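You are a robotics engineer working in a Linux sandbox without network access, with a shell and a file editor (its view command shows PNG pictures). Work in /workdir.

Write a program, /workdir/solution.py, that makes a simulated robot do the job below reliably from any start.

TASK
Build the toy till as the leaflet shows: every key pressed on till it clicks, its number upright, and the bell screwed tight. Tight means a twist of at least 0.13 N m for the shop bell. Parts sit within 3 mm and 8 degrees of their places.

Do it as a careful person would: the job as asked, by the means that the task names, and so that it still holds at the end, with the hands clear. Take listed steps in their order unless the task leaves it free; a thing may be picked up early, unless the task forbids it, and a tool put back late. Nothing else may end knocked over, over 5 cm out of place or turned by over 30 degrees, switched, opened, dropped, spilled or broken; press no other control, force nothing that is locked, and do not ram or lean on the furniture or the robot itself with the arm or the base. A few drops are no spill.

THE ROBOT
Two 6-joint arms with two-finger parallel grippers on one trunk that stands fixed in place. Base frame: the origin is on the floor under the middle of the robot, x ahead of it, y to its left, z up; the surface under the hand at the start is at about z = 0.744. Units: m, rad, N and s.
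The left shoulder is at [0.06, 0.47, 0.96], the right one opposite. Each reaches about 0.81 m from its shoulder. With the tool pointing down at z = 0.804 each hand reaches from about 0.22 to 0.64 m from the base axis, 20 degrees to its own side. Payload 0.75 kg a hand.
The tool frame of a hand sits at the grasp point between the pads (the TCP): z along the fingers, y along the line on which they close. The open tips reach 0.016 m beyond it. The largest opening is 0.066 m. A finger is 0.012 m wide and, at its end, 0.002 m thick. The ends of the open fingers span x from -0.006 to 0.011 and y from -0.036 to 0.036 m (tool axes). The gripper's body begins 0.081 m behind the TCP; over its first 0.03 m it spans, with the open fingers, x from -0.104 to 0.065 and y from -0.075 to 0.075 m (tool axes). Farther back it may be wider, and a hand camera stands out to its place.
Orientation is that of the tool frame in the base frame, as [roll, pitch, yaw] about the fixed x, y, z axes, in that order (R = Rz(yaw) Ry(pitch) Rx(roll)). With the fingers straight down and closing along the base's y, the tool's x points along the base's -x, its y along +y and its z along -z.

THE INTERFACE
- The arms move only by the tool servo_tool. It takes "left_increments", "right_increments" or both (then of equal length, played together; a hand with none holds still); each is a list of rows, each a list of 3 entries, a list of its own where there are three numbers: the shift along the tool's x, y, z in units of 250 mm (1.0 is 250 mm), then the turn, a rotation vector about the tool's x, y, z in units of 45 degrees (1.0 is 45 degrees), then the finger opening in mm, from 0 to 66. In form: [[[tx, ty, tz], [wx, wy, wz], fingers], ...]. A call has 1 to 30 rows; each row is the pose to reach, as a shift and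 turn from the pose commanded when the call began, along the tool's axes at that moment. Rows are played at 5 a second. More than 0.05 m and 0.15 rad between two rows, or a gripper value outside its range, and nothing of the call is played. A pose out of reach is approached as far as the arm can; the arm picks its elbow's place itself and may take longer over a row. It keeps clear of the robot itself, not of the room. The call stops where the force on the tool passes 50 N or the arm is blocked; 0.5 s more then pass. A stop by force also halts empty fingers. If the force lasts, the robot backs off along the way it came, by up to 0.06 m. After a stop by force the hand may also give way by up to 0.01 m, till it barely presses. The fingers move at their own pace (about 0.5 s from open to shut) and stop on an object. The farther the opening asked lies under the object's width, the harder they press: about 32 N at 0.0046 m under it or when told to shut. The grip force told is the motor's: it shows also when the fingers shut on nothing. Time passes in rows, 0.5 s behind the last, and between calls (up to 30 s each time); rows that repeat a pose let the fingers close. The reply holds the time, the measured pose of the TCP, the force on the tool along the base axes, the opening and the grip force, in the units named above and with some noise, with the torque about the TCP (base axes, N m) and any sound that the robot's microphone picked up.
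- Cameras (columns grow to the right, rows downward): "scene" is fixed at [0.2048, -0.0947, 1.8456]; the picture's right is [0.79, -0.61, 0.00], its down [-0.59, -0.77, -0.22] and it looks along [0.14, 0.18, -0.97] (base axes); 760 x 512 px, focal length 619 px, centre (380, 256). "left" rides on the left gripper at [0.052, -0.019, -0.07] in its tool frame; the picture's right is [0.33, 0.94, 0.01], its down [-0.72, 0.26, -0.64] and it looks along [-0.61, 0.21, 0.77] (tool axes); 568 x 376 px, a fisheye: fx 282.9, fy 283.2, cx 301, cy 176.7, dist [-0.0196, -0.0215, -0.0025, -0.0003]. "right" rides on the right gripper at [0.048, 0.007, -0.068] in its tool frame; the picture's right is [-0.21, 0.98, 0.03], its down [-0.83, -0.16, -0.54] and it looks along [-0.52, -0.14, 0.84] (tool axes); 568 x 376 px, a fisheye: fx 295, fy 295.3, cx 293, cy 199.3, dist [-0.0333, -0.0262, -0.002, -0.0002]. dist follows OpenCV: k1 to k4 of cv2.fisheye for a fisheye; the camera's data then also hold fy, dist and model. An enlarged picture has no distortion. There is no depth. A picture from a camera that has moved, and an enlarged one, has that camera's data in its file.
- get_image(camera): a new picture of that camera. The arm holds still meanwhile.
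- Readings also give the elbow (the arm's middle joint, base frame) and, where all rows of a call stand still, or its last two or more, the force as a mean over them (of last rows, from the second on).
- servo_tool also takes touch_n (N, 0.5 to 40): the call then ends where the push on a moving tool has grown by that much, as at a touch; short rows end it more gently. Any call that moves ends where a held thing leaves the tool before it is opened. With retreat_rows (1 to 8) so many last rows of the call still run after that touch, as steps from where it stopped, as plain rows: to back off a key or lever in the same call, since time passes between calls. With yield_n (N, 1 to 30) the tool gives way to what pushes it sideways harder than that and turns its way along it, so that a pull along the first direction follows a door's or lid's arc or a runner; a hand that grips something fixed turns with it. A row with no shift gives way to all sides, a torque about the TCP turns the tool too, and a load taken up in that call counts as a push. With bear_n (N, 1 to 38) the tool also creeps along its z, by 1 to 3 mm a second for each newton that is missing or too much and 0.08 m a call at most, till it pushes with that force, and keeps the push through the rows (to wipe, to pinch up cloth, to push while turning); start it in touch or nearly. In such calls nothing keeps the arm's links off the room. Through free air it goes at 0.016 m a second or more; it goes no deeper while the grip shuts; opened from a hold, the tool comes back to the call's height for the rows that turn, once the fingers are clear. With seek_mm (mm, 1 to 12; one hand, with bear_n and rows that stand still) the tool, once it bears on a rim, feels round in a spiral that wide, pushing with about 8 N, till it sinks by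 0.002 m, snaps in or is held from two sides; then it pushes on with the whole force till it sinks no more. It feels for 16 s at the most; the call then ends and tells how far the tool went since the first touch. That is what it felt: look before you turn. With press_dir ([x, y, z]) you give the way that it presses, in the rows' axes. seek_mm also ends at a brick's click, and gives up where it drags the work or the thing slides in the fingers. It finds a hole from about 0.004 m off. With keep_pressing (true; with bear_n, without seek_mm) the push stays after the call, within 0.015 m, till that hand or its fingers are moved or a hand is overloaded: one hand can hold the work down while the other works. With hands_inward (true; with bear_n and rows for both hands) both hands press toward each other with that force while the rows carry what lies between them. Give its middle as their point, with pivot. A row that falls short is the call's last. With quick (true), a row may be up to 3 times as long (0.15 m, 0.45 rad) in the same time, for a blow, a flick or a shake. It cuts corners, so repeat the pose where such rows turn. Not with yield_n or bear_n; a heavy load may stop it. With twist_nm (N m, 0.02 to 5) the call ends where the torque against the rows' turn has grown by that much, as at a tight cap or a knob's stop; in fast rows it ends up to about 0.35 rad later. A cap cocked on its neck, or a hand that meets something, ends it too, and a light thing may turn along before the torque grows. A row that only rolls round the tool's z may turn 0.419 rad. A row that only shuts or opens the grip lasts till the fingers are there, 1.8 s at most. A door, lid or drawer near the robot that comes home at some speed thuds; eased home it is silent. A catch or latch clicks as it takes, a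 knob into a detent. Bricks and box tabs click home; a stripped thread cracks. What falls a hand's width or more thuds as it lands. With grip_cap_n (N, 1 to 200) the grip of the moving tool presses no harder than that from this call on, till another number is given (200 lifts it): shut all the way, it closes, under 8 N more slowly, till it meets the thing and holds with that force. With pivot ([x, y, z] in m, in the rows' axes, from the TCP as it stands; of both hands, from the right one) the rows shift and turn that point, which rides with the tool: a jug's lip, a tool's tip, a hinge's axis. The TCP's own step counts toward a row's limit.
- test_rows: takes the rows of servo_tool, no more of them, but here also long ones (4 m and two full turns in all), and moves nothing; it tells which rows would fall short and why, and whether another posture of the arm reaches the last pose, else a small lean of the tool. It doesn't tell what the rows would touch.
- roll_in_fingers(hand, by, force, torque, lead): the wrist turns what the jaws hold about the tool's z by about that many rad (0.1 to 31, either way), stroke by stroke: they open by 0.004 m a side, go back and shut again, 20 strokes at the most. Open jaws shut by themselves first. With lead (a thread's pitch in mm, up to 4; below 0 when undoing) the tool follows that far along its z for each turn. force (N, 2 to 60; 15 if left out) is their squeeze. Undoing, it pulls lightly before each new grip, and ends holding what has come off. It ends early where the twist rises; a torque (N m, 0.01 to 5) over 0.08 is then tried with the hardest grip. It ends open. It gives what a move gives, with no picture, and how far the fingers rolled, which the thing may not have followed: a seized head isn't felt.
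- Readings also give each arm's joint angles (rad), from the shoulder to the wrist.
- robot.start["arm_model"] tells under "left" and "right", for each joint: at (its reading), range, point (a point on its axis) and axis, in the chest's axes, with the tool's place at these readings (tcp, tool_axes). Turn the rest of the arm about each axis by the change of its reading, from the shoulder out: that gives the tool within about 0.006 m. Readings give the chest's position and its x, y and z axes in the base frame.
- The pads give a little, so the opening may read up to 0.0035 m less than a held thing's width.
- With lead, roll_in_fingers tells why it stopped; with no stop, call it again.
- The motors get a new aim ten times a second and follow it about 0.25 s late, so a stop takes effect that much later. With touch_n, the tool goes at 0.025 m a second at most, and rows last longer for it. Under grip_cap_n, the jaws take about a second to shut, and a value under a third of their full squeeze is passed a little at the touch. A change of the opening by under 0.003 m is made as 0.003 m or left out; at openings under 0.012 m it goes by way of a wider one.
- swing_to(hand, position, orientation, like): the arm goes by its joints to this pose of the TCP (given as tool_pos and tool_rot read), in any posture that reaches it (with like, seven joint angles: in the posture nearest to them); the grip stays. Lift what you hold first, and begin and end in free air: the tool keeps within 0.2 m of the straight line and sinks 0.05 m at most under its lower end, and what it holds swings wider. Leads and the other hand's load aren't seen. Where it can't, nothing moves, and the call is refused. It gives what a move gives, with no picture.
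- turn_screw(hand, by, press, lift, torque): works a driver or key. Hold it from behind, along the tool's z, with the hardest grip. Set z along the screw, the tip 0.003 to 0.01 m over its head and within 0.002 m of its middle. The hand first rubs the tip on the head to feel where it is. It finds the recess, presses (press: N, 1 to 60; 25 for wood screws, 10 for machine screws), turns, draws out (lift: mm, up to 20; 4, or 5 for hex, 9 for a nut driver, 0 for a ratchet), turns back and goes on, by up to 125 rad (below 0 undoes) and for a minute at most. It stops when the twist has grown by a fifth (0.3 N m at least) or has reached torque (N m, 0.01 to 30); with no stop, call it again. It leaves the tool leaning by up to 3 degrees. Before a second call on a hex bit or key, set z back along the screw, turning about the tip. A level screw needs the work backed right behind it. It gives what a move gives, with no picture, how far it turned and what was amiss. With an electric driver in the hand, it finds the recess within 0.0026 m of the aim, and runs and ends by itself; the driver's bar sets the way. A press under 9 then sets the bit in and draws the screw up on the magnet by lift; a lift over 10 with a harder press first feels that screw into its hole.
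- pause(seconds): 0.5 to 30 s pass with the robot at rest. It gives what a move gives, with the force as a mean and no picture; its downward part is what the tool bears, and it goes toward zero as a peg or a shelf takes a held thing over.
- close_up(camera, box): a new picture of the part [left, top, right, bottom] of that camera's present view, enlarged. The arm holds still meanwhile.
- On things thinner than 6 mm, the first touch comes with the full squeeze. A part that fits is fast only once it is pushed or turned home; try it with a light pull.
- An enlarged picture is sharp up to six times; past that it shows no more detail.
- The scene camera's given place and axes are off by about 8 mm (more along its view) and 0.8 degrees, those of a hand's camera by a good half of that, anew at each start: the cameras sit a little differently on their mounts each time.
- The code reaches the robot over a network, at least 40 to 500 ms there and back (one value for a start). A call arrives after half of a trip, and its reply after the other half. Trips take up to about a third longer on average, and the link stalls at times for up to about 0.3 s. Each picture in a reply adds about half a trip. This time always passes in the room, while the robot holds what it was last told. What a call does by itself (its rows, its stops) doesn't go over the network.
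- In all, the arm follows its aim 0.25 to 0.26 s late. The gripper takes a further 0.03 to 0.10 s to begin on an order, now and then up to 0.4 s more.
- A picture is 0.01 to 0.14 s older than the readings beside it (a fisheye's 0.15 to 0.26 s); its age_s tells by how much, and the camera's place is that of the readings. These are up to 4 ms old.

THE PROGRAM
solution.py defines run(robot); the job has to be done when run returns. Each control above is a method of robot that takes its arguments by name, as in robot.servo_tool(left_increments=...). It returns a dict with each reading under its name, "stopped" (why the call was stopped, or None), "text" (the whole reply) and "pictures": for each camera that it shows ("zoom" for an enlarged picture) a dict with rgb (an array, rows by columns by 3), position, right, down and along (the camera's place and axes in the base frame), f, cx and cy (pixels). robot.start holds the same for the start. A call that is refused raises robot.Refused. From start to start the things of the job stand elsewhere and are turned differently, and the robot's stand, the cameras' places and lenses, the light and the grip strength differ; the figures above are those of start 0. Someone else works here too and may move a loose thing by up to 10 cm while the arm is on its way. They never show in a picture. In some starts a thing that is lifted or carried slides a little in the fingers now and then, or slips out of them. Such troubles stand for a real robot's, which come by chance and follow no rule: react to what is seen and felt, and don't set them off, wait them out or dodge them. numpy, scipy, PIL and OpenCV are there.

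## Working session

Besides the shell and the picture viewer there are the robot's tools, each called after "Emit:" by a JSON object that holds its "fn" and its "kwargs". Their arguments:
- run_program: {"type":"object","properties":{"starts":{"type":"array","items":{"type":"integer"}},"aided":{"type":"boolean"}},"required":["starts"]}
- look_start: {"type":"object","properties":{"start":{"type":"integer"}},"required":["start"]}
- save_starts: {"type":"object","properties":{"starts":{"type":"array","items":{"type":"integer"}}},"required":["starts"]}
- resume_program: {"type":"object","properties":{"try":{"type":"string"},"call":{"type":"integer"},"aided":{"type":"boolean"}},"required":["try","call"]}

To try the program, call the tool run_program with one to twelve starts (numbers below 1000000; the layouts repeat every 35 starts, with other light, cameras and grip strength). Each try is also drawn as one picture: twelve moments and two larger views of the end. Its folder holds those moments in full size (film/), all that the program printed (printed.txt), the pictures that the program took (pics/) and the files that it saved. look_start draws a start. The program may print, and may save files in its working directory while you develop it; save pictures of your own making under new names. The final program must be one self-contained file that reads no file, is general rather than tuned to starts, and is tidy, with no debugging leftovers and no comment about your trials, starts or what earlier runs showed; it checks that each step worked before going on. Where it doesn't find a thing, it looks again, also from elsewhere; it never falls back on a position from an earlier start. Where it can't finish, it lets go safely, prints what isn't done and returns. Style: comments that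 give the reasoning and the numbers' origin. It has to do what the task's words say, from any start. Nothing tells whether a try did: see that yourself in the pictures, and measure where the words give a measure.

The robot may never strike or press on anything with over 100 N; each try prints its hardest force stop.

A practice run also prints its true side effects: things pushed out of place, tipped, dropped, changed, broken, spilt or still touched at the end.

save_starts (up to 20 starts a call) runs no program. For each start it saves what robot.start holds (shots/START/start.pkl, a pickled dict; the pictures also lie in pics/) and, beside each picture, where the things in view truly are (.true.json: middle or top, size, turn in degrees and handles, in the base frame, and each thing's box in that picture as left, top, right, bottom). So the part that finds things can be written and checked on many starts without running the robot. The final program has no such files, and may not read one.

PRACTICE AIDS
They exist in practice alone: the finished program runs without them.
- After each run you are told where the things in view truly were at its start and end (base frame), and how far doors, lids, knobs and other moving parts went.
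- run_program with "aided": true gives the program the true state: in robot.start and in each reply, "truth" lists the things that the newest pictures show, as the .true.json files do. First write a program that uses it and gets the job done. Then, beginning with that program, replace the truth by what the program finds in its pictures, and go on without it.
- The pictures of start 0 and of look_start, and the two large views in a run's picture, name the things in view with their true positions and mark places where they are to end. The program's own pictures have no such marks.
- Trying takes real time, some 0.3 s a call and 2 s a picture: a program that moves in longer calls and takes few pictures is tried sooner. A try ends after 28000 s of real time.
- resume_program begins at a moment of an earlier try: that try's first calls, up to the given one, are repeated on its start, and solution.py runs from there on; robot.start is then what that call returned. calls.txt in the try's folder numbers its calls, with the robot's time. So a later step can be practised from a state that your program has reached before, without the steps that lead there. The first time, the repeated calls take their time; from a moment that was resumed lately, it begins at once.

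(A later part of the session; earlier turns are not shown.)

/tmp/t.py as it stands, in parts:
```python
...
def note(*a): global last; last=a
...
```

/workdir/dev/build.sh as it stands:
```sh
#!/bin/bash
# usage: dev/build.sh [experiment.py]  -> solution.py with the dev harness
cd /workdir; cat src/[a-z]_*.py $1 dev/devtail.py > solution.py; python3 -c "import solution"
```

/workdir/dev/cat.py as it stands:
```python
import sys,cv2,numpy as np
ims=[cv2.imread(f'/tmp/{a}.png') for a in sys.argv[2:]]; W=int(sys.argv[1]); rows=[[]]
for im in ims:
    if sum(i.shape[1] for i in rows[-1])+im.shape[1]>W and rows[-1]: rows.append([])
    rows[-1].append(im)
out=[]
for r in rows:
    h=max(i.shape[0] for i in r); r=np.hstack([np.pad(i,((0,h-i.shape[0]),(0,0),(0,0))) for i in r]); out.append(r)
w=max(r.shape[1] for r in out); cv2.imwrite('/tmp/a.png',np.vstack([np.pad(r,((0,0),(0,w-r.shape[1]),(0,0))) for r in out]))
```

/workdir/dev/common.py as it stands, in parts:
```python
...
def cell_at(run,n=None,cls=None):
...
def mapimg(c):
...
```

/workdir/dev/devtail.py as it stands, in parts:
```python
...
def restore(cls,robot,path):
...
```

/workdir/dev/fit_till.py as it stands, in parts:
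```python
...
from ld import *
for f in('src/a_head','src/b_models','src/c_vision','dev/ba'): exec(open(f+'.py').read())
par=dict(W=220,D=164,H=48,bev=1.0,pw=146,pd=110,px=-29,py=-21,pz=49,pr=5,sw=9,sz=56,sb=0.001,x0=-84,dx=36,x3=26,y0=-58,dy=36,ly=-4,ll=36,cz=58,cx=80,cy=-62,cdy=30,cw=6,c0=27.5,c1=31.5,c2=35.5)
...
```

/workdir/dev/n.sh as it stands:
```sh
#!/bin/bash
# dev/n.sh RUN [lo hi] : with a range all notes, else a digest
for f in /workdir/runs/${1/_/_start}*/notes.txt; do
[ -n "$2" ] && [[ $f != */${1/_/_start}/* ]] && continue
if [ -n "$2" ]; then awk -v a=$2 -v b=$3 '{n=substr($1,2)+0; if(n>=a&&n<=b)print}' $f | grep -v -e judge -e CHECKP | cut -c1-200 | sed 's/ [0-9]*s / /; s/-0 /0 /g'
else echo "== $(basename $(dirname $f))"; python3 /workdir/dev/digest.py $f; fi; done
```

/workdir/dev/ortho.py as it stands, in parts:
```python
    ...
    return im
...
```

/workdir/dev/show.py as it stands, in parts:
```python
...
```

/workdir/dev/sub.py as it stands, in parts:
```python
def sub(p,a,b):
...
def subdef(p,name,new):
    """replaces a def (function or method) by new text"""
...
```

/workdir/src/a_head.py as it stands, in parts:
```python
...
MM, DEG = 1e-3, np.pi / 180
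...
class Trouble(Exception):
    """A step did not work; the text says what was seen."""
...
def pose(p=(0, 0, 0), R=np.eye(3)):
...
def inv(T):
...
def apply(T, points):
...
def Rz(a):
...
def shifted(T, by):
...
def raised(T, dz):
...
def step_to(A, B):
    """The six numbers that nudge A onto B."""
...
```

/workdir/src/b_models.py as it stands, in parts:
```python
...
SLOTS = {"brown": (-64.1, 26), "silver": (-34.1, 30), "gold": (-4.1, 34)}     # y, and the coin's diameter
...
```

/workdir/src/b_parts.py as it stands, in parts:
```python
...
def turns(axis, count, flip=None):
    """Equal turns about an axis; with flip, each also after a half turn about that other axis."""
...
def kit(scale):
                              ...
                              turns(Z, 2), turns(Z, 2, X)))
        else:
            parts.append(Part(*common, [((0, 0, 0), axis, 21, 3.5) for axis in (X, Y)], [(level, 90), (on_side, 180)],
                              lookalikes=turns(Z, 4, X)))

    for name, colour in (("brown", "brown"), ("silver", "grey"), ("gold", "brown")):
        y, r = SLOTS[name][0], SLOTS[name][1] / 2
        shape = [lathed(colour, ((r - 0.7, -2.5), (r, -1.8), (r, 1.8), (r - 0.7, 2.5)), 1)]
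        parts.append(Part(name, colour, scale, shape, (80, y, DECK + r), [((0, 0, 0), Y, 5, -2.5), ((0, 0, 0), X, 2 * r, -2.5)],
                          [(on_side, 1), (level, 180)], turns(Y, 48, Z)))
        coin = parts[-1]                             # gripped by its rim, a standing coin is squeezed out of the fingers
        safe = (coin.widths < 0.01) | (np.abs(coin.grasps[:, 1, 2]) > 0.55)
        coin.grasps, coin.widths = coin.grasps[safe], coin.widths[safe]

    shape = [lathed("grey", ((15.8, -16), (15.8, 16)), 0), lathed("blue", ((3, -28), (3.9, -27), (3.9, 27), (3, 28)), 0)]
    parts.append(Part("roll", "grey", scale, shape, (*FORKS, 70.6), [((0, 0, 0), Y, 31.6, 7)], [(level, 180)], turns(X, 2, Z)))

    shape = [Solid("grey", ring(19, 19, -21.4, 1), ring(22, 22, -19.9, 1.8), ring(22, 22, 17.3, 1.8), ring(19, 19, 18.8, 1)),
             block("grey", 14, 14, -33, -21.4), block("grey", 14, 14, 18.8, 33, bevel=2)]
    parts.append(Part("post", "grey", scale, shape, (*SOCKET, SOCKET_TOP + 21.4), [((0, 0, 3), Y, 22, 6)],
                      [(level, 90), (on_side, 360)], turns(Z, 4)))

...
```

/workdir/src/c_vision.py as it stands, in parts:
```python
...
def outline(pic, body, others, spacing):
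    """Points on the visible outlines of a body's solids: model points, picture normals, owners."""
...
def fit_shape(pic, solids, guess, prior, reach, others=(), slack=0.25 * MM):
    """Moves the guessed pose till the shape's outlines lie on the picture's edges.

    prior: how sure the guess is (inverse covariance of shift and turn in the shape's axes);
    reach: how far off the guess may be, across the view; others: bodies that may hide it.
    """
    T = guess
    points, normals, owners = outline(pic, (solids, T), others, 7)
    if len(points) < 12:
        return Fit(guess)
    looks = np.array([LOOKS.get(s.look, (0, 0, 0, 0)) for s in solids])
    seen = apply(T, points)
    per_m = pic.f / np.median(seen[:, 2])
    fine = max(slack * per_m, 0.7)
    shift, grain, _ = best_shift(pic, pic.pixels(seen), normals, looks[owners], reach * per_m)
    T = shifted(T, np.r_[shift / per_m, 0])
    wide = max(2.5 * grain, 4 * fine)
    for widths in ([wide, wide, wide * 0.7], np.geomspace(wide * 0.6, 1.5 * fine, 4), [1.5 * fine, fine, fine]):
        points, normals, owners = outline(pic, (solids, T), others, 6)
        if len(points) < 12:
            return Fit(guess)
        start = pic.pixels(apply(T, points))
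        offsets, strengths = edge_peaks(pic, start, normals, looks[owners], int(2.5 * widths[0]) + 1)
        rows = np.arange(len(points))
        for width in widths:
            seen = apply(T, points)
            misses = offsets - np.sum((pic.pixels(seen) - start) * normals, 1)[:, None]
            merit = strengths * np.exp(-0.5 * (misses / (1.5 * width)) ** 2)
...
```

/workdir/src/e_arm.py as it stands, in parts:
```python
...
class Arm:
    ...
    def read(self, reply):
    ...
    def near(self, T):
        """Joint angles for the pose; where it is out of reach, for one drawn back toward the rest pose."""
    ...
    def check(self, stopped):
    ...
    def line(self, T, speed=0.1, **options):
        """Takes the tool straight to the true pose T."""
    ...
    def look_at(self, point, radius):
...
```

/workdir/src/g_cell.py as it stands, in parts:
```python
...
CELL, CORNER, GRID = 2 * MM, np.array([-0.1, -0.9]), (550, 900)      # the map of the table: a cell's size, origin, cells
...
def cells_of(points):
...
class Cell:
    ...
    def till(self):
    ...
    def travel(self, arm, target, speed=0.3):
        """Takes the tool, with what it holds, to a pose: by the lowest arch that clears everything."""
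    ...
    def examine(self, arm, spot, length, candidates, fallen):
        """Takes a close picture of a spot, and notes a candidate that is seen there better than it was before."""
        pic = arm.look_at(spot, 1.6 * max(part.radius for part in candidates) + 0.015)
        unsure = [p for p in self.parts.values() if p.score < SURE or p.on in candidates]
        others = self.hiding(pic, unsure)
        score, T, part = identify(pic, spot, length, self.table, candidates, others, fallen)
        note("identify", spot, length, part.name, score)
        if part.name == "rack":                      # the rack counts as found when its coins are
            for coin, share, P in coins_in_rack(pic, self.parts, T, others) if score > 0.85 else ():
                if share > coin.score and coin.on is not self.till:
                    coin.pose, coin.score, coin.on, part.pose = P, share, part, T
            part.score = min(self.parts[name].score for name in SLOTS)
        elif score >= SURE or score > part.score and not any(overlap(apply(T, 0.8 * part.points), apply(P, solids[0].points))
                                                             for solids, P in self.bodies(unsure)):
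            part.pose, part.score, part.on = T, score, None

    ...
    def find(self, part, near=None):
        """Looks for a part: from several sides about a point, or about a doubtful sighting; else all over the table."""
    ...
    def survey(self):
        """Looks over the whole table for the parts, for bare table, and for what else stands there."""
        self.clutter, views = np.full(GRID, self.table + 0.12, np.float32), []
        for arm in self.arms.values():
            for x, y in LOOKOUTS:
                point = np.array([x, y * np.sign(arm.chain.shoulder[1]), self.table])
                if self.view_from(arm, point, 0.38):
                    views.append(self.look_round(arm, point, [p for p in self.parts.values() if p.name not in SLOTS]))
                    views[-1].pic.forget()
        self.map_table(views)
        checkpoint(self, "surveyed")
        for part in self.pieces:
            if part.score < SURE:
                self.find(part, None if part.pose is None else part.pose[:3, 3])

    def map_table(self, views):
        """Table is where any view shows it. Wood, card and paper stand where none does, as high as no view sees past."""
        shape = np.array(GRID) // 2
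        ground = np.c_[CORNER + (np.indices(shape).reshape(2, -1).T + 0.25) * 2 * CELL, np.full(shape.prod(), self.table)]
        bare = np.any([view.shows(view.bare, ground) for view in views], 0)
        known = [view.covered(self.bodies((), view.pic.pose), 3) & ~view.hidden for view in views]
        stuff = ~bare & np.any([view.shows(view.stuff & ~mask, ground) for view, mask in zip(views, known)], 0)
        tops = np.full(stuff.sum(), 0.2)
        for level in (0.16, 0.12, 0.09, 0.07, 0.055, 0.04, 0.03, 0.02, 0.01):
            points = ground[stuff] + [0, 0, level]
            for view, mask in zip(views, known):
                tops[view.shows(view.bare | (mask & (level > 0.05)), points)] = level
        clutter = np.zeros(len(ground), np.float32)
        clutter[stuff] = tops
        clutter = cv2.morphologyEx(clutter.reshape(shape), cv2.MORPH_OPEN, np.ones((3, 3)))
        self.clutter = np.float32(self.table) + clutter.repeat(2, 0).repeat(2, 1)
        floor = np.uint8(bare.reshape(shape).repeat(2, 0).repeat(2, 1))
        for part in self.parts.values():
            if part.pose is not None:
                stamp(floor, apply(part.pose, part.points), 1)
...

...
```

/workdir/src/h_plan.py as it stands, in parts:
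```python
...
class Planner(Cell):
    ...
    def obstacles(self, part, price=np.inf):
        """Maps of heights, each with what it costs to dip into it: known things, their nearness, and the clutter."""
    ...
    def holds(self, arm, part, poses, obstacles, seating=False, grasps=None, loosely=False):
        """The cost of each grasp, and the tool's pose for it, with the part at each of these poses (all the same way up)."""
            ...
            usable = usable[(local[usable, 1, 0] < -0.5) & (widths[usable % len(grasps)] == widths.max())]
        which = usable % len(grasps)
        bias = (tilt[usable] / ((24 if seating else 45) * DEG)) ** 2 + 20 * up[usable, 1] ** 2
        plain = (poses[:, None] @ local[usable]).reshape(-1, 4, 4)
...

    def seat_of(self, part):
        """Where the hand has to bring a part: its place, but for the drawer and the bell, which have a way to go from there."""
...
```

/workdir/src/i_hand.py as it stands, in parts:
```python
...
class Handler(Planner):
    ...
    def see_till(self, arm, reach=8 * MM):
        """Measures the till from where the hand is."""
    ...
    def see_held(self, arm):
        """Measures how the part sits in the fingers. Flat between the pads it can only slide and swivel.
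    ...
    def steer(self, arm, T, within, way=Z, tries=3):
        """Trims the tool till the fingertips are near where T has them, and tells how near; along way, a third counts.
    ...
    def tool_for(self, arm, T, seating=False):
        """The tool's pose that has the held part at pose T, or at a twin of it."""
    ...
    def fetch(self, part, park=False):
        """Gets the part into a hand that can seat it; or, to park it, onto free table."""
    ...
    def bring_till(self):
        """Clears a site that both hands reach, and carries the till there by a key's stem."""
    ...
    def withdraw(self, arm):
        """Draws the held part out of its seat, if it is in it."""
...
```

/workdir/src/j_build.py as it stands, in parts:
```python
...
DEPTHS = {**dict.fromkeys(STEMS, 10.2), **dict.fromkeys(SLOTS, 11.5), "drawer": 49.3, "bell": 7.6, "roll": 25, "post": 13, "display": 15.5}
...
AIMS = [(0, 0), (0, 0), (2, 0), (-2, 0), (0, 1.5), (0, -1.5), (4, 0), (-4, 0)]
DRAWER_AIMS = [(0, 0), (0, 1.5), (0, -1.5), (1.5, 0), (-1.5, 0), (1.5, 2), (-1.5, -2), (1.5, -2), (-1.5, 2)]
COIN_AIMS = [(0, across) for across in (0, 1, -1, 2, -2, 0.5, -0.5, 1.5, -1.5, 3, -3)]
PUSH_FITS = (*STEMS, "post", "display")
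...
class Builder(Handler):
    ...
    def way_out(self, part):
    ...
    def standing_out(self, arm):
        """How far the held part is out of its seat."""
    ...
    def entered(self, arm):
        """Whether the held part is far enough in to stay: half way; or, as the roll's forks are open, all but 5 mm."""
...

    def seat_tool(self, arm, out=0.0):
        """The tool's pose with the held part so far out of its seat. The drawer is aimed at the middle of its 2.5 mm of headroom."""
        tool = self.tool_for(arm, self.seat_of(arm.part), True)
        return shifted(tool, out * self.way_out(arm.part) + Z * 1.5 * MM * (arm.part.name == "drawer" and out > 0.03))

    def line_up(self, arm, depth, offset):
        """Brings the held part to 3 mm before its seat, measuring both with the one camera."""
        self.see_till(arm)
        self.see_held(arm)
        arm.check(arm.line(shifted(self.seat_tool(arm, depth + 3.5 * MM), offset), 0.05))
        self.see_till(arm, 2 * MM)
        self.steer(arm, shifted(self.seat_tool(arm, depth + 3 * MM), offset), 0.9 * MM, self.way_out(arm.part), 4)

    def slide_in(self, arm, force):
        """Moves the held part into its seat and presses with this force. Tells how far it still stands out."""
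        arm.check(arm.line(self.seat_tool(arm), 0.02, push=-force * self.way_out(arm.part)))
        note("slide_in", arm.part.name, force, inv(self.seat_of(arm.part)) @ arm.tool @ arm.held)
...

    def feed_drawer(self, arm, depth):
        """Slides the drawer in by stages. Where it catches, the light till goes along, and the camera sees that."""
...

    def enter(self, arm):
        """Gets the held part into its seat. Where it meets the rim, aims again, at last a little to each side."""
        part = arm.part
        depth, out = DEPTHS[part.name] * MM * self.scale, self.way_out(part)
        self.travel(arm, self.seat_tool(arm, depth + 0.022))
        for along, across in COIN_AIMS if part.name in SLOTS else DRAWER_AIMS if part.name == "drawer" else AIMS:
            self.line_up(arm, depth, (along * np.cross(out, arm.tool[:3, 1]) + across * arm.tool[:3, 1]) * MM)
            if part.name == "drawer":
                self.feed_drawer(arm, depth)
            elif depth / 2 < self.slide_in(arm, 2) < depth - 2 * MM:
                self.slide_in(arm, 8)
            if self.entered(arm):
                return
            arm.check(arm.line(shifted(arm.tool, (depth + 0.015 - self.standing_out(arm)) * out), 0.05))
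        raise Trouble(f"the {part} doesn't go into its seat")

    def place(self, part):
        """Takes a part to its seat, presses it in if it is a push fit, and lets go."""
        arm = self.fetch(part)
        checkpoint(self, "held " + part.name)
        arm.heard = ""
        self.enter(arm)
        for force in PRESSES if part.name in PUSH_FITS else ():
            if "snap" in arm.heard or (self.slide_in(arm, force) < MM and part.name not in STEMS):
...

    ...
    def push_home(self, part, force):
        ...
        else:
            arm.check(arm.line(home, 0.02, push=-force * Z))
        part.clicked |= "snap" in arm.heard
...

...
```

```bash
cd /workdir && d=$(ls -d runs/* | tail -1); grep -e TRUE -e name $d/notes.txt | cut -c1-600
```

```text
#331 351s TRUE lined 1.3 -153.6 -14.0 1.00 8.0 44.0 | est <0.4 -53.1 1.6 y0.2 t0.3>
#333 353s TRUE fed1 -0.1 -151.1 -14.0 1.00 7.0 45.0 | est <-1.5 -51.2 2.2 y0.2 t0.4>
#335 355s TRUE fed-2 -3.4 -149.9 -15.0 0.00 7.0 44.0 | est <-2.0 -49.4 1.8 y0.2 t0.0>
#337 357s TRUE fed-9 -4.4 -149.6 -15.0 0.00 7.0 44.0 | est <-3.0 -44.3 1.6 y0.4 t0.2>
#339 357s TRUE seen -4.4 -149.6 -15.0 0.00 7.0 44.0 | est <-4.0 -49.7 1.4 y-0.1 t0.2>
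#345 361s TRUE lined -1.4 -153.6 -14.0 1.00 8.0 45.0 | est <-0.5 -53.0 2.2 y0.5 t0.3>
#347 363s TRUE fed1 -2.5 -150.1 -12.0 0.00 9.0 47.0 | est <-1.7 -50.1 3.9 y0.1 t0.4>
#349 364s TRUE fed-2 -2.5 -150.1 -14.0 0.00 8.0 45.0 | est <-2.7 -49.8 2.3 y0.1 t0.3>
#351 367s TRUE fed-9 -3.2 -148.9 -15.0 1.00 7.0 43.0 | est <-2.5 -42.2 0.6 y1.0 t0.3>
#353 367s TRUE seen -3.2 -148.9 -15.0 1.00 7.0 43.0 | est <-3.0 -48.6 0.6 y0.7 t0.3>
#359 371s TRUE lined -0.8 -151.6 -14.0 0.00 7.0 45.0 | est <-0.8 -52.1 1.8 y0.1 t0.4>
#361 372s TRUE fed1 -0.3 -149.7 -14.0 0.00 7.0 45.0 | est <-0.3 -49.8 2.1 y-0.1 t0.2>
#363 374s TRUE fed-2 -1.5 -150.4 -15.0 0.00 7.0 44.0 | est <-1.8 -49.3 1.7 y-0.1 t0.3>
#365 376s TRUE fed-9 -3.8 -149.4 -15.0 0.00 7.0 43.0 | est <-1.6 -42.3 0.8 y0.6 t0.4>
#367 376s TRUE seen -3.8 -149.4 -15.0 0.00 7.0 43.0 | est <-2.6 -49.2 0.7 y0.1 t0.4>
#377 385s TRUE lined -0.9 -153.4 -15.0 0.00 6.0 43.0 | est <0.4 -53.3 0.7 y0.6 t0.2>
#379 387s TRUE fed1 -2.2 -150.9 -13.0 0.00 8.0 46.0 | est <-0.9 -50.2 3.3 y0.2 t0.3>
#381 388s TRUE fed-2 -1.9 -150.0 -14.0 0.00 8.0 45.0 | est <-1.6 -48.5 2.5 y0.0 t0.1>
#383 391s TRUE fed-9 -5.1 -150.1 -13.0 0.00 8.0 45.0 | est <-3.8 -43.2 3.0 y0.3 t0.1>
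#385 391s TRUE seen -5.1 -150.1 -13.0 0.00 8.0 45.0 | est <-4.4 -49.6 2.6 y-0.1 t0.0>
#386 392s {'name': 'cash insert', 'centre': [0.379, 0.113, 0.772], 'size': [0.151, 0.135, 0.034], 'yaw': -163.0, 'tilt': 1, 'foot_top_z': [0.753, 0.79]} [[0 5.2 0.31] [42.8 11.1 -0.86] [32.7 7.8 -1] [3.8 4.3 -2.8] [3.8 2.3 -1.5] [0 5.2 -0.99]]
```

```bash
cd /workdir && python3 - <<'E'
exec(open('dev/sub.py').read())
sub('j_build','''DRAWER_AIMS = [(0, 0), (0, 1.5), (0, -1.5), (1.5, 0), (-1.5, 0), (1.5, 2), (-1.5, -2), (1.5, -2), (-1.5, 2)]
''','')
subdef('j_build','seat_tool','''
    def seat_tool(self, arm, out=0.0):
        """The tool's pose with the held part so far out of its seat."""
        return shifted(self.tool_for(arm, self.seat_of(arm.part), True), out * self.way_out(arm.part))
''')
subdef('j_build','line_up','''
    def line_up(self, arm, depth, offset):
        """Brings the held part to 3 mm over its seat, measuring both with the one camera."""
        self.see_till(arm)
        self.see_held(arm)
        arm.check(arm.line(shifted(self.seat_tool(arm, depth + 3.5 * MM), offset), 0.05))
        self.see_till(arm, 2 * MM)
        self.steer(arm, shifted(self.seat_tool(arm, depth + 3 * MM), offset), 0.9 * MM, Z, 4)
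''')
sub('j_build','push=-force * self.way_out(arm.part))','push=-force * Z)')
subdef('j_build','feed_drawer','''
    def feed_drawer(self, arm):
        """Feeds the held drawer in as one does by hand, since its play (1 mm to each side, 2.5 mm overhead) is finer than the arm's aim.

        One corner goes in first, well inside the opening and sinking till it is on the sill. That corner is laid
        against its wall, and the drawer swings straight about it. Where it catches, the camera sees the light till go along.
        """
        drawer, depth = arm.part, DEPTHS["drawer"] * self.scale
        side = 1 if arm.near(self.seat_tool(arm))[5] > 0 else -1          # the way in which the wrist has room
        corner = np.array([75 * side, 56, 0]) * MM * self.scale

        def tool(aside, inward, up, yaw):
            R = Rz(side * yaw * DEG)
            return self.seat_of(drawer) @ pose(corner - R @ corner + np.array([side * aside, inward - depth, up]) * MM, R) @ inv(arm.held)

        def goes(speed, *stops):
            """Moves by these stops (mm and degrees), and tells how far in the first and the other corner then are."""
            for stop in stops:
                arm.check(arm.line(tool(*stop), speed, learn=False))
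            self.see_till(arm, 0.012)
            self.see_held(arm)
            note("feed", inv(self.seat_of(drawer)) @ arm.tool @ arm.held)
            corners = corner * [[1, 1, 1], [-1, 1, 1]]
            return (apply(inv(self.seat_of(drawer)) @ arm.tool @ arm.held, corners) - corners)[:, 1] / MM + depth

        self.travel(arm, tool(-4, -20, 3, 5))
        goes(0.03)
        for up in (2.5, 4, 0.5, 2.5):
            goes(0.03, (-4, -4, up, 5))
            self.steer(arm, tool(-4, -3, up, 5), 1.5 * MM, self.way_out(drawer))
            if (goes(0.005, (-4, 3, up, 5), (-4, 8, -3, 5))[0] > 3 and goes(0.012, (4, 7, 0, 5), (4, 10, 0, 0))[1] > 3
                    and goes(0.025, (0, 30, 0, 0))[0] > 18 and goes(0.025, (0, depth, 0, 0))[0] > depth / 2):
                return
            goes(0.04, (0, -6, 1, 2))
        raise Trouble("the drawer doesn't go into the till")
''')
subdef('j_build','enter','''
    def enter(self, arm):
        """Lowers the held part into its seat. Where it meets the rim, aims again, at last a little to each side."""
        part = arm.part
        depth = DEPTHS[part.name] * MM * self.scale
        self.travel(arm, self.seat_tool(arm, depth + 0.022))
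        for along, across in COIN_AIMS if part.name in SLOTS else AIMS:
            self.line_up(arm, depth, (along * np.cross(Z, arm.tool[:3, 1]) + across * arm.tool[:3, 1]) * MM)
            if depth / 2 < self.slide_in(arm, 2) < depth - 2 * MM:
                self.slide_in(arm, 8)
            if self.entered(arm):
                return
            arm.check(arm.line(raised(arm.tool, depth + 0.015 - self.standing_out(arm)), 0.05))
        raise Trouble(f"the {part} doesn't go into its seat")
''')
sub('j_build','''        arm = self.fetch(part)
''','''        if part.name == "drawer" and np.any(np.abs(step_to(self.site, self.till.pose)) > [0.025] * 3 + [0.2] * 3):
            self.bring_till()                        # failed attempts have pushed it off its site
        arm = self.fetch(part)
''')
sub('j_build','''        self.enter(arm)
''','''        (self.feed_drawer if part.name == "drawer" else self.enter)(arm)
''')
E
cat > /tmp/x.py <<'E'
def run(robot):
    c=restore(Builder,robot,'/workdir/runs/032_start79/cp/324.pkl'); arm=c.arms['left']; part=arm.part
    for k in range(5):
        c.feed_drawer(arm); note('IN',c.till.pose); c.withdraw(arm)
E
dev/build.sh /tmp/x.py; rm -rf runs/033*
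```

```text
(no output)
```

Emit:
{"fn": "resume_program", "kwargs": {"try": "032_start79", "call": 324}}

```text
start 79: the program ran to its end; ended at 477 s after 110 calls; force stops 0; side effects: till cash is still touched; picture: runs/034_start79/film.png
truly, at the start (base frame, m): till body middle [0.515, -0.025, 0.787], turned -77.0 degrees; cash insert middle [0.552, 0.22, 0.764], turned -134.0 degrees; display post middle [0.704, -0.167, 0.781], turned -95.0 degrees; price display middle [0.382, -0.33, 0.767], turned -68.0 degrees; paper roll middle [0.56, -0.491, 0.763], turned -84.0 degrees; gold play coin middle [0.448, -0.229, 0.768], turned 103.0 degrees; silver play coin middle [0.47, -0.321, 0.766], turned 103.0 degrees; brown play coin middle [0.459, -0.276, 0.764], turned 103.0 degrees; number five key middle [0.308, 0.219, 0.755], turned -26.0 degrees; number seven key middle [0.368, 0.327, 0.755], turned 50.0 degrees; number two key middle [0.385, 0.281, 0.755], turned -103.0 degrees; number nine key middle [0.338, 0.066, 0.755], turned -158.0 degrees; number one key middle [0.291, 0.357, 0.755], turned 6.0 degrees; number zero key middle [0.331, 0.127, 0.755], turned 173.0 degrees; number eight key middle [0.567, 0.43, 0.755], turned 167.0 degrees; number three key middle [0.369, -0.017, 0.755], turned -149.0 degrees
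truly, at the end (base frame, m): till body middle [0.418, -0.017, 0.787], turned -164.0 degrees; cash insert middle [0.37, 0.15, 0.8], turned -164.0 degrees; display post middle [0.704, -0.167, 0.781], turned -95.0 degrees; price display middle [0.382, -0.33, 0.767], turned -68.0 degrees; paper roll middle [0.56, -0.491, 0.763], turned -84.0 degrees; gold play coin middle [0.448, -0.229, 0.768], turned 103.0 degrees; silver play coin middle [0.47, -0.321, 0.766], turned 103.0 degrees; brown play coin middle [0.459, -0.276, 0.764], turned 103.0 degrees; number five key middle [0.308, 0.219, 0.755], turned -26.0 degrees; number seven key middle [0.368, 0.327, 0.755], turned 50.0 degrees; number nine key middle [0.359, 0.243, 0.755], turned -179.0 degrees; number one key middle [0.291, 0.357, 0.755], turned 6.0 degrees; number zero key middle [0.31, 0.289, 0.755], turned -119.0 degrees; number eight key middle [0.567, 0.43, 0.755], turned 167.0 degrees; number three key middle [0.436, 0.274, 0.755], turned -119.0 degrees; number six key middle [0.41, 0.49, 0.755], turned -149.0 degrees
real 173 s, cpu 7 s, 115 MB
```

```bash
cd /workdir && d=$(ls -d runs/* | tail -1); echo $d; grep -e feed -e IN -e Trouble -e Error $d/notes.txt | cut -d' ' -f3- | sed 's/feed //' | tr '\n' ' ' | sed 's/IN <[^>]*>/&\n/g'; dev/n.sh 032_82 960 1010 | cut -c1-130 | grep -v identify | head -40
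```

```text
runs/034_start79
<0.5 -74.5 3.6 y4.9 t0.2> <0.3 -60.7 2.1 y5.2 t0.2> <-0.6 -47.8 -1.3 y5.4 t0.2> <1.5 -40.5 0.0 y0.4 t0.1> <-0.5 -20.9 0.2 y0.2 t0.3> <-0.5 -0.8 0.1 y0.2 t0.2> IN <420.6 -22.5 746.8 y-165.3 t0.2>
 <0.5 -75.2 2.2 y5.5 t0.3> <1.2 -59.9 2.8 y5.7 t0.2> <-0.5 -47.1 -1.1 y5.3 t0.5> <1.5 -39.3 -0.2 y0.5 t0.1> <-0.6 -21.0 0.4 y0.2 t0.5> <-0.6 -1.3 0.1 y0.2 t0.2> IN <420.5 -23.0 746.9 y-165.2 t0.2>
 <0.5 -75.1 3.0 y5.4 t0.2> <0.8 -60.2 2.2 y5.2 t0.2> <-0.8 -47.6 -1.2 y5.3 t0.4> <1.7 -40.8 -0.1 y1.0 t0.0> <-0.6 -20.8 0.2 y0.1 t0.3> <-0.4 -1.8 0.5 y0.1 t0.1> IN <420.8 -23.1 746.8 y-164.9 t0.1>
 <1.0 -75.2 3.8 y5.1 t0.2> <0.3 -59.7 1.7 y5.4 t0.1> <0.0 -47.8 -1.1 y5.2 t0.6> <1.5 -41.5 -0.1 y0.6 t0.1> <-0.4 -19.8 0.1 y0.4 t0.3> <-0.4 -0.0 0.5 y0.3 t0.2> IN <420.8 -23.3 746.9 y-165.0 t0.1>
 <0.2 -76.5 2.9 y5.1 t0.3> <0.9 -60.4 2.3 y5.3 t0.1> <-1.1 -46.9 -1.5 y5.3 t0.4> <1.8 -40.3 0.1 y0.6 t0.3> <-0.6 -21.0 0.1 y-0.0 t0.4> <-0.4 -0.9 0.4 y0.0 t0.1> IN <421.1 -24.1 746.6 y-164.6 t0.2>
 #961 see_till 0.85 [-0.16 -0.21 0.2 -1.5 2.1 -0.61]
#962 proud total 0.68 <0.7 -0.2 -1.7 y-0.6 t0.0>
#965 see_till 0.9 [-0.38 -0.26 -0.14 -0.96 1.2 0.51]
#966 proud total 0.83 <-0.5 0.2 -0.6 y-0.4 t0.0>
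#966 plan brown right 2.2 5.1 <294.0 -310.8 778.2 y172.7 t143.3> None
#970 coin silver [-0.39 -0.25 0] 0.73
#970 coin brown [-0.58 -0.82 -0.98] 0
#970 coin gold [-0.33 -0.37 -0.88] 0.82
#970 see_again brown 0 None
#975 coin silver [-0.18 -0.02 0.36] 1
#975 coin brown [-0.35 -0.63 -0.69] 0.88
#975 coin gold [-0.09 -0.11 -0.53] 0.9
#975 find brown 0.88 <302.4 -311.5 761.1 y83.0 t0.8>
#975 plan brown right 2.2 5.1 <293.8 -310.4 778.3 y173.0 t143.3> None
#979 coin silver [-0.39 -0.25 0.02] 0.8
#979 coin brown [-0.56 -0.81 -0.95] 0.93
#979 see_again brown 0.93 [-1.9 -1.5 -0.37 -37.8 0.12 -9.7]
#982 steer 1 [0.43 0.1 1.1]
#983 grip brown 0 27.5 23.5
#983 TROUBLE the fingers shut to 0.0 mm on the brown coin
#989 find_till_again 0.88 <418.3 14.4 742.8 y-165.6 t0.5>
#991 see_again roll 0.98 [-0.18 -1.1 0 0 0 0.16]
#993 see_again post 1 [-0.35 -0.2 0 0 0 0.9]
#993 plan brown right 2.2 5.2 <294.8 -310.1 777.4 y178.3 t140.6> None
#996 coin silver [0.17 0.26 0.33] 0.41
#996 coin brown [0.24 0.13 -0.16] 0.18
#996 coin gold [-0.07 -0.18 -0.7] 0.33
#996 see_again brown 0 None
#1000 coin silver [-0.31 -0.17 0.19] 1
#1000 coin brown [-0.36 -0.63 -0.68] 0
#1000 coin gold [-0.12 -0.15 -0.53] 0.95
#1006 coin silver [-0.31 -0.16 0.21] 1
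#1006 coin brown [-0.38 -0.63 -0.69] 0
#1006 coin gold [-0.28 -0.32 -0.63] 0
```

```bash
cd /workdir && export OMP_NUM_THREADS=1; rm -rf runs/034*; grep -h -e "plan brown" -e "plan silver" -e "plan gold" runs/03[012]*/notes.txt | awk '{printf "%s/%s/%s ",$6,$7,$12}' | tr ' ' '\n' | uniq | tr '\n' ' ' | cut -c1-1100; echo; grep -e "grip brown" -e "again brown" runs/032_start81/notes.txt;  python3 - <<'E'
exec(open('/workdir/dev/common.py').read())
c=cell_at('032_start82',966); p=c.parts['brown']; ob=c.obstacles(p); a=c.arms['right']
f=p.widths<0.01; print(len(f),f.sum())
for k,o in (('none',[]),('known',ob[:1]),('near',ob[:2]),('all',ob)):
    h=c.holds(a,p,p.pose[None],o); s=c.holds(a,p,c.seat_of(p)[None],o,True); print(k,h[0][0][f],h[0][0][~f].min(),'seat',s[0][0][f],s[0][0][~f].min())
cv2.imwrite('/tmp/2.png',mapimg(c)[...,::-1])
E
python3 dev/show.py 032_82 4 0.6 970 975 979 996; cp /tmp/a.png /tmp/1.png; python3 dev/cat.py 1500 1 2
```

```text
0.05/0.99/t179.5> 0.05/0.87/t179.3> 0.34/1.1/t157.5> 0.09/1.5/t178.0> 0.08/1/t178.9> 0.48/1.2/t150.0> 0.03/3.2/t179.5> 0.03/1.4/t179.7> 0.08/0.9/t177.7> 0.09/1.1/t172.3> 0.05/0.76/t179.5> 0.12/0.7/t172.5> 0.04/0.79/t179.7> 0.02/0.76/t179.7> 0.04/0.73/t178.7> 0.02/0.72/t179.2> 0.06/0.73/t179.6> 0.92/1.4/t150.0> 0.47/0.98/t157.5> 0.04/1.4/t179.5> 0.03/0.89/t179.4> 0.02/0.79/t179.7> 0.06/0.78/t179.0> 0.07/0.99/t178.5> 0.05/0.79/t179.1> 0.07/0.75/t179.0> 0.08/0.98/t178.6> 0.09/0.88/t178.0> 0.09/0.84/t178.7> 0.04/2.2/t179.7> 0.04/1.8/t179.2> 0.07/1.5/t178.6> 0.16/0.96/t164.9> 0.07/0.82/t172.5> 0.06/0.79/t179.7> inf/inf/t90.0> 0.07/1/t179.1> 0.11/0.91/t177.5> 0.07/0.81/t178.6> 5.9/9/t139.2> 5.1/8.8/t144.0> 5.3/9/t140.8> 1.4/4.5/t140.9> 1.8/2.3/t135.0> 2.2/2.7/t134.6> 0.07/1.1/t179.0> 0.08/1.2/t172.4> 2.2/5.1/t143.3> 2.2/5.2/t140.6>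 0.05/5.3/t180.0> 0.09/5.3/t172.5> 0.05/5.3/t180.0> 0.09/5.3/t172.5> 0.05/5.3/t180.0> 0.09/5.3/t172.5> 0.05/5.3/t180.0> 0.09/5.3/t172.5> 0.05/5.3/t180.0> 0.42/5.7/t165.0> 0.17/5.4/t180.0> 5.1/8.1/t142.5> 0.17/5.4/t180.0> 5.2/8.1/t142.5> 0.16/5.4/t172.5> 5/7.9/t14

#793 1141s see_again brown 0 None
#799 1150s see_again brown 1 [-1.3 1.1 0.01 67.4 0.15 -3.2]
#802 1155s grip brown 0 27.3 25.5
#815 1176s see_again brown 0 None
#821 1186s see_again brown 0.88 [-0.31 3.1 0 -51.9 -0.04 -6]
#824 1191s grip brown 25.8 27.3 32.8
16 1
none [0.1] 0.7422793857185506 seat [1.3] 2.90994320039225
known [0.1] 0.7422793857185506 seat [1.3] 2.90994320039225
near [0.1] 1.1422793857185507 seat [1.3] 2.90994320039225
all [0.1] 2.173300145255535 seat [5.3] 2.90994320039225
```

View /tmp/a.png

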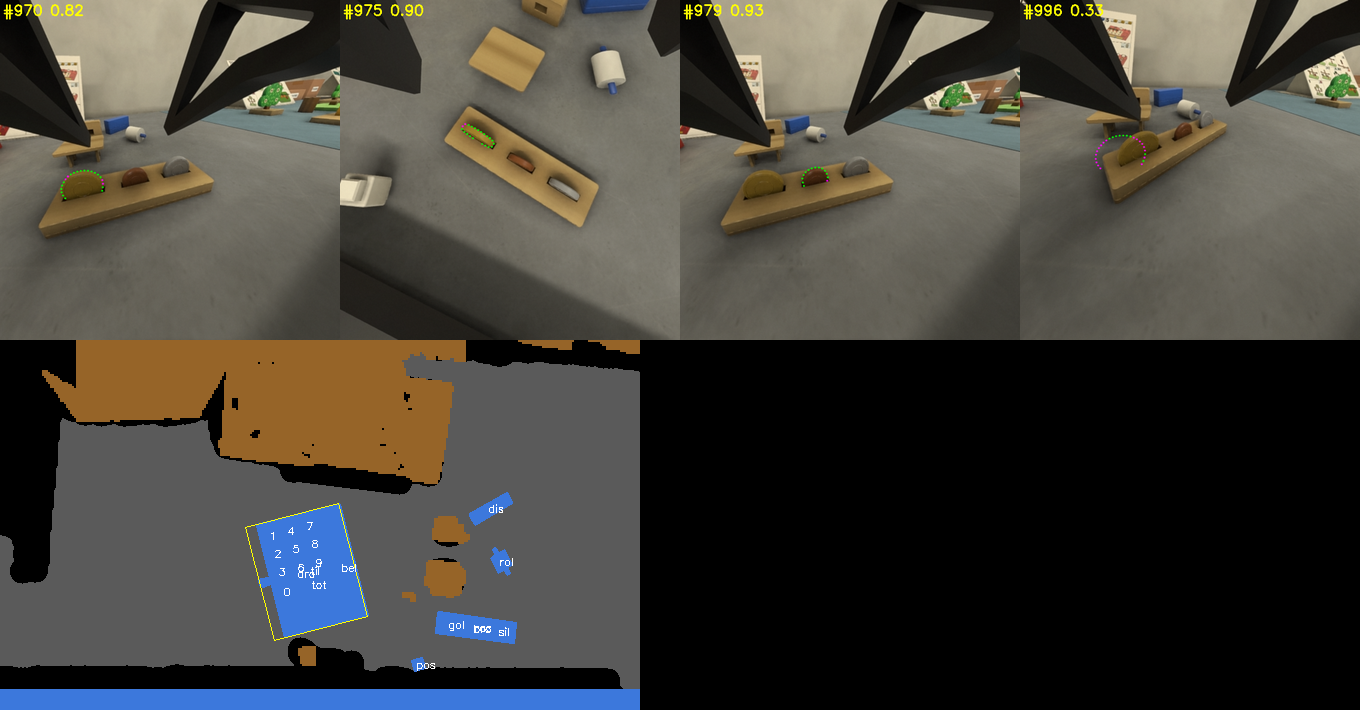

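```bash
cd /workdir && export OMP_NUM_THREADS=1; dev/n.sh 032_82 1000 1700 | grep -e plan -e see_again -e TROUB -e steer -e "find b" | grep -v -e roll -e post | cut -c1-90 | awk 'NR<28 || NR>112' | head -48
```

```text
#1056 find brown 0.72 <490.7 -278.0 756.9 y81.1 t0.0>
#1056 plan brown right 0.05 5.3 <491.2 -274.8 775.8 y-98.9 t180.0> None
#1059 see_again brown 0 [10.4 -4.1 0 0 0 -14.5]
#1064 find brown 0.81 <492.9 -277.0 756.9 y84.9 t0.0>
#1064 plan brown right 0.09 5.3 <492.9 -276.2 776.1 y-95.1 t172.5> None
#1067 see_again brown 0.56 [7.9 -0.83 0 0 0 -120]
#1067 plan brown right 0.05 5.3 <495.1 -265.9 775.8 y-102.0 t180.0> None
#1069 see_again brown 0 [-0.11 -2.2 0 0 0 73.3]
#1073 find brown 0.82 <492.5 -278.0 756.9 y85.0 t0.0>
#1073 plan brown right 0.09 5.3 <492.6 -277.2 776.1 y-95.0 t172.5> None
#1076 see_again brown 0.54 [9.7 -1.2 0 0 0 -123]
#1076 plan brown right 0.05 5.3 <495.3 -265.2 775.8 y-102.1 t180.0> None
#1078 see_again brown 0 [-1.3 -2.5 0 0 0 89]
#1082 find brown 0.78 <492.5 -278.2 756.9 y84.9 t0.0>
#1082 plan brown right 0.09 5.3 <492.6 -277.5 776.1 y-95.1 t172.5> None
#1085 see_again brown 0.51 [9.6 -1.3 0 0 0 -128]
#1085 plan brown right 0.05 5.3 <495.4 -265.6 775.8 y-102.4 t180.0> None
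#1087 see_again brown 0 [-0.41 -1.9 0 0 0 103]
#1091 find brown 0.82 <492.3 -277.9 756.9 y84.9 t0.0>
#1091 TROUBLE the brown coin could not be taken
#1097 see_again brown 0 [4.3 -3.6 0 0 0 243]
#1101 find brown 0.81 <493.0 -277.2 756.9 y84.9 t0.0>
#1105 see_again display 0.65 [0.36 0.72 0 0 0 -1.3]
#1105 plan brown right 0.09 5.3 <493.0 -276.4 776.1 y-95.1 t172.5> None
#1108 see_again brown 0.42 [8.9 -1.1 0 0 0 -116]
#1108 plan brown right 0.05 5.3 <495.5 -265.2 775.8 y-101.7 t180.0> None
#1110 see_again brown 0.43 [-0.87 -1.7 0 0 0 107]
#1589 plan brown right 5.1 8.1 <514.1 -263.7 773.9 y178.7 t142.5> None
#1594 see_again brown 0 [-3.9 1.7 0 0 0 483]
#1607 find brown 0.82 <522.9 -264.2 756.9 y87.9 t0.0>
#1607 plan brown right 5.1 8 <513.9 -263.8 773.9 y177.9 t142.5> None
#1612 see_again brown 0 [-3.9 1.9 0 0 0 481]
#1626 find brown 0.83 <522.9 -264.0 756.9 y88.3 t0.0>
#1626 plan brown right 5.1 8 <514.0 -263.7 773.9 y178.3 t142.5> None
#1631 see_again brown 0 [-3.9 1.3 0 0 0 477]
#1652 find brown 0.7 <523.1 -252.5 756.9 y88.7 t0.0>
#1652 plan brown right 5 8 <514.1 -252.3 773.9 y178.7 t142.5> None
#1656 see_again brown 0 [2.2 -1.2 0 0 0 643]
#1669 find brown 0.82 <522.8 -263.8 756.9 y89.7 t0.0>
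#1669 plan brown right 5.1 8.1 <513.8 -263.7 773.9 y179.7 t142.5> None
#1674 see_again brown 0 [-3.8 0.85 0 0 0 481]
#1686 find brown 0.83 <523.1 -264.2 756.9 y88.1 t0.0>
#1686 plan brown right 5.1 8 <514.2 -263.9 773.9 y178.1 t142.5> None
#1691 see_again brown 0 [-3.7 1.4 0 0 0 480]
```

```bash
cd /workdir && python3 - <<'E'
exec(open('dev/sub.py').read())
sub('c_vision','''    T = guess
    points, normals, owners = outline(pic, (solids, T), others, 7)
''','''    T = guess
    spacing = np.clip(len(outline(pic, (solids, T), others, 6)[0]) / 6, 2, 6)          # in pixels; closer on a small outline
    points, normals, owners = outline(pic, (solids, T), others, spacing)
''')
sub('c_vision','points, normals, owners = outline(pic, (solids, T), others, 6)\n','points, normals, owners = outline(pic, (solids, T), others, spacing)\n')
sub('g_cell','''        clutter = cv2.morphologyEx(clutter.reshape(shape), cv2.MORPH_OPEN, np.ones((3, 3)))
''','''        clutter = cv2.morphologyEx(clutter.reshape(shape), cv2.MORPH_OPEN, np.ones((3, 3)))
        labels = cv2.connectedComponents(np.uint8(clutter > 0))[1]
        clutter[np.bincount(labels.ravel())[labels] * (2 * CELL) ** 2 < 0.04 ** 2] = 0          # smaller than any stand: glare, or a part
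''')
sub('g_cell','''                self.find(part, None if part.pose is None else part.pose[:3, 3])
''','''                self.find(part, None if part.pose is None else part.pose[:3, 3])
        self.map_table(views)
''')
sub('g_cell','''        pic = arm.look_at(spot, 1.6 *''','''        if candidates[0].colour == "brown" and self.clutter[cells_of(spot)] > self.table + MM:
            return                                   # a wooden stand has a coin's colour, and edges enough
        pic = arm.look_at(spot, 1.6 *''')
sub('b_parts','''((0, 0, 0), X, 2 * r, -2.5)],
                          [(on_side, 1), (level, 180)], turns(Y, 48, Z)))
        coin = parts[-1]                             # gripped by its rim, a standing coin is squeezed out of the fingers
        safe = (coin.widths < 0.01) | (np.abs(coin.grasps[:, 1, 2]) > 0.55)
        coin.grasps, coin.widths = coin.grasps[safe], coin.widths[safe]
''','''((0, 0, 0), X, 2 * r, 1.5)],
                          [(on_side, 1), (level, 180)], turns(Y, 48, Z)))
''')
sub('h_plan','''        which = usable % len(grasps)
''','''        if part.name in SLOTS and not seating and abs(poses[0, 2, 1]) < 0.5:          # by its rim, a standing coin is squeezed out
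            usable = usable[widths[usable % len(grasps)] == widths.min()]
        which = usable % len(grasps)
''')
E
grep -n "FINGER" src/b_models.py; OMP_NUM_THREADS=1 python3 - <<'E'
exec(open('/workdir/dev/common.py').read())
import os
for run in sorted(os.listdir('/workdir/runs')):
    c=cell_at(run); n,l,st,ce=cv2.connectedComponentsWithStats(np.uint8(c.clutter>c.table+MM))
    print(run[-2:],*['%.0f/%.0f'%(np.sqrt(st[k,4])*2,1e3*(c.clutter[l==k].max()-c.table)) for k in range(1,n) if st[k,4]<3000 and ce[k,1]*CELL-.1<0.75 and abs(ce[k,0]*CELL-.9)<.6],end=' | ')
E
```

```text
94:FINGERS = {side: finger(side) for side in (1, -1)}
95:FINGERTIP = np.array([3.3, 0, 16.3]) * MM            # midway between the ends of the fingers
98:FINGER_POINTS = np.vstack([FINGERS[1][0].points, edge_points(FINGERS[1][:1], 6 * MM), edge_points(FINGERS[1][1:], 14 * MM)])
36 61/160 66/120 | 60 73/200 62/120 | 61 57/200 56/160 | 63 58/200 59/90 | 64 76/200 64/120 63/120 | 65 67/120 56/160 12/10 | 66 63/120 58/160 | 67 60/200 61/120 56/200 14/200 12/200 | 70 60/90 53/120 | 72 63/200 57/120 12/200 25/200 | 73 69/200 63/120 | 74 60/120 63/120 | 75 57/160 57/120 | 76 74/160 26/70 17/70 62/160 | 77 17/55 12/20 65/160 65/90 | 78 62/200 62/120 | 79 12/40 60/120 53/90 | 80 63/160 61/120 | 81 65/90 62/160 | 82 36/200 20/55 72/160 56/200 | 83 64/160 49/160 | 84 59/120 60/120 | 85 65/120 55/120 | 86 87/200 62/90 61/120 | 
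```

```bash
cd /workdir && sed -i 's/< 0.04 \*\* 2\] = 0 /< 0.042 ** 2] = 0/' src/g_cell.py && grep -h -o -e "TROUBLE.*" -e "REPLY.*" runs/03*/notes.txt | sed 's/[0-9.]\+/N/g' | cut -c1-110 | sort | uniq -c | sort -rn | head -30; dev/build.sh
```

```text
    219 REPLY servo_tool [heard: snap]
     18 REPLY servo_tool [stopped in row N (right hand): the torque grew by the amount asked; the commanded pose is no
     16 REPLY servo_tool [left hand out of reach, approached as far as the arm can: row N (row N: the arm would meet t
     11 REPLY servo_tool [stopped in row N (left hand): the force on the tool passed its limit at N N (the readings ar
      8 TROUBLE the till is not seen where it was
      7 TROUBLE the drawer is not to be found
      7 TROUBLE no hand can take the drawer from where it lies
      7 TROUBLE no hand can take the brown coin from where it lies
      5 TROUBLE the roll is not to be found
      4 TROUBLE the fingers shut to N mm on the post
      4 TROUBLE the brown coin could not be taken
      3 TROUBLE the left arm was stopped: stopped in row N (left hand): the force on the tool passed its limit at N N 
      3 TROUBLE the fingers don't get down beside the post
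      3 TROUBLE the drawer doesn't go into its seat
      3 TROUBLE row N steps farther than a row can; nothing moved
      3 REPLY servo_tool [stopped in row N (left hand): the torque grew by the amount asked; the commanded pose is now
      2 TROUBLE the till could not be carried to its site
      2 TROUBLE the fingers shut to N mm on the key N
      2 TROUBLE the fingers shut to N mm on the brown coin
      2 TROUBLE the fingers don't get down beside the brown coin
      2 TROUBLE no hand can take the key N from where it lies
      2 REPLY servo_tool [stopped in row N (right hand): the force on the tool passed its limit at N N (the readings a
      2 REPLY servo_tool [stopped in row N (left hand): the arm was blocked; the commanded pose is now the measured on
      2 REPLY servo_tool [right hand out of reach, approached as far as the arm can: row N (row N: the arm would meet 
      1 TROUBLE the roll is not seen in its seat
      1 TROUBLE the left hand can't reach that far
      1 TROUBLE the key N is not seen in its seat
      1 TROUBLE the key N doesn't go into its seat
      1 TROUBLE the fingers don't get down beside the key N
      1 TROUBLE the drawer is not seen in its seat
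```

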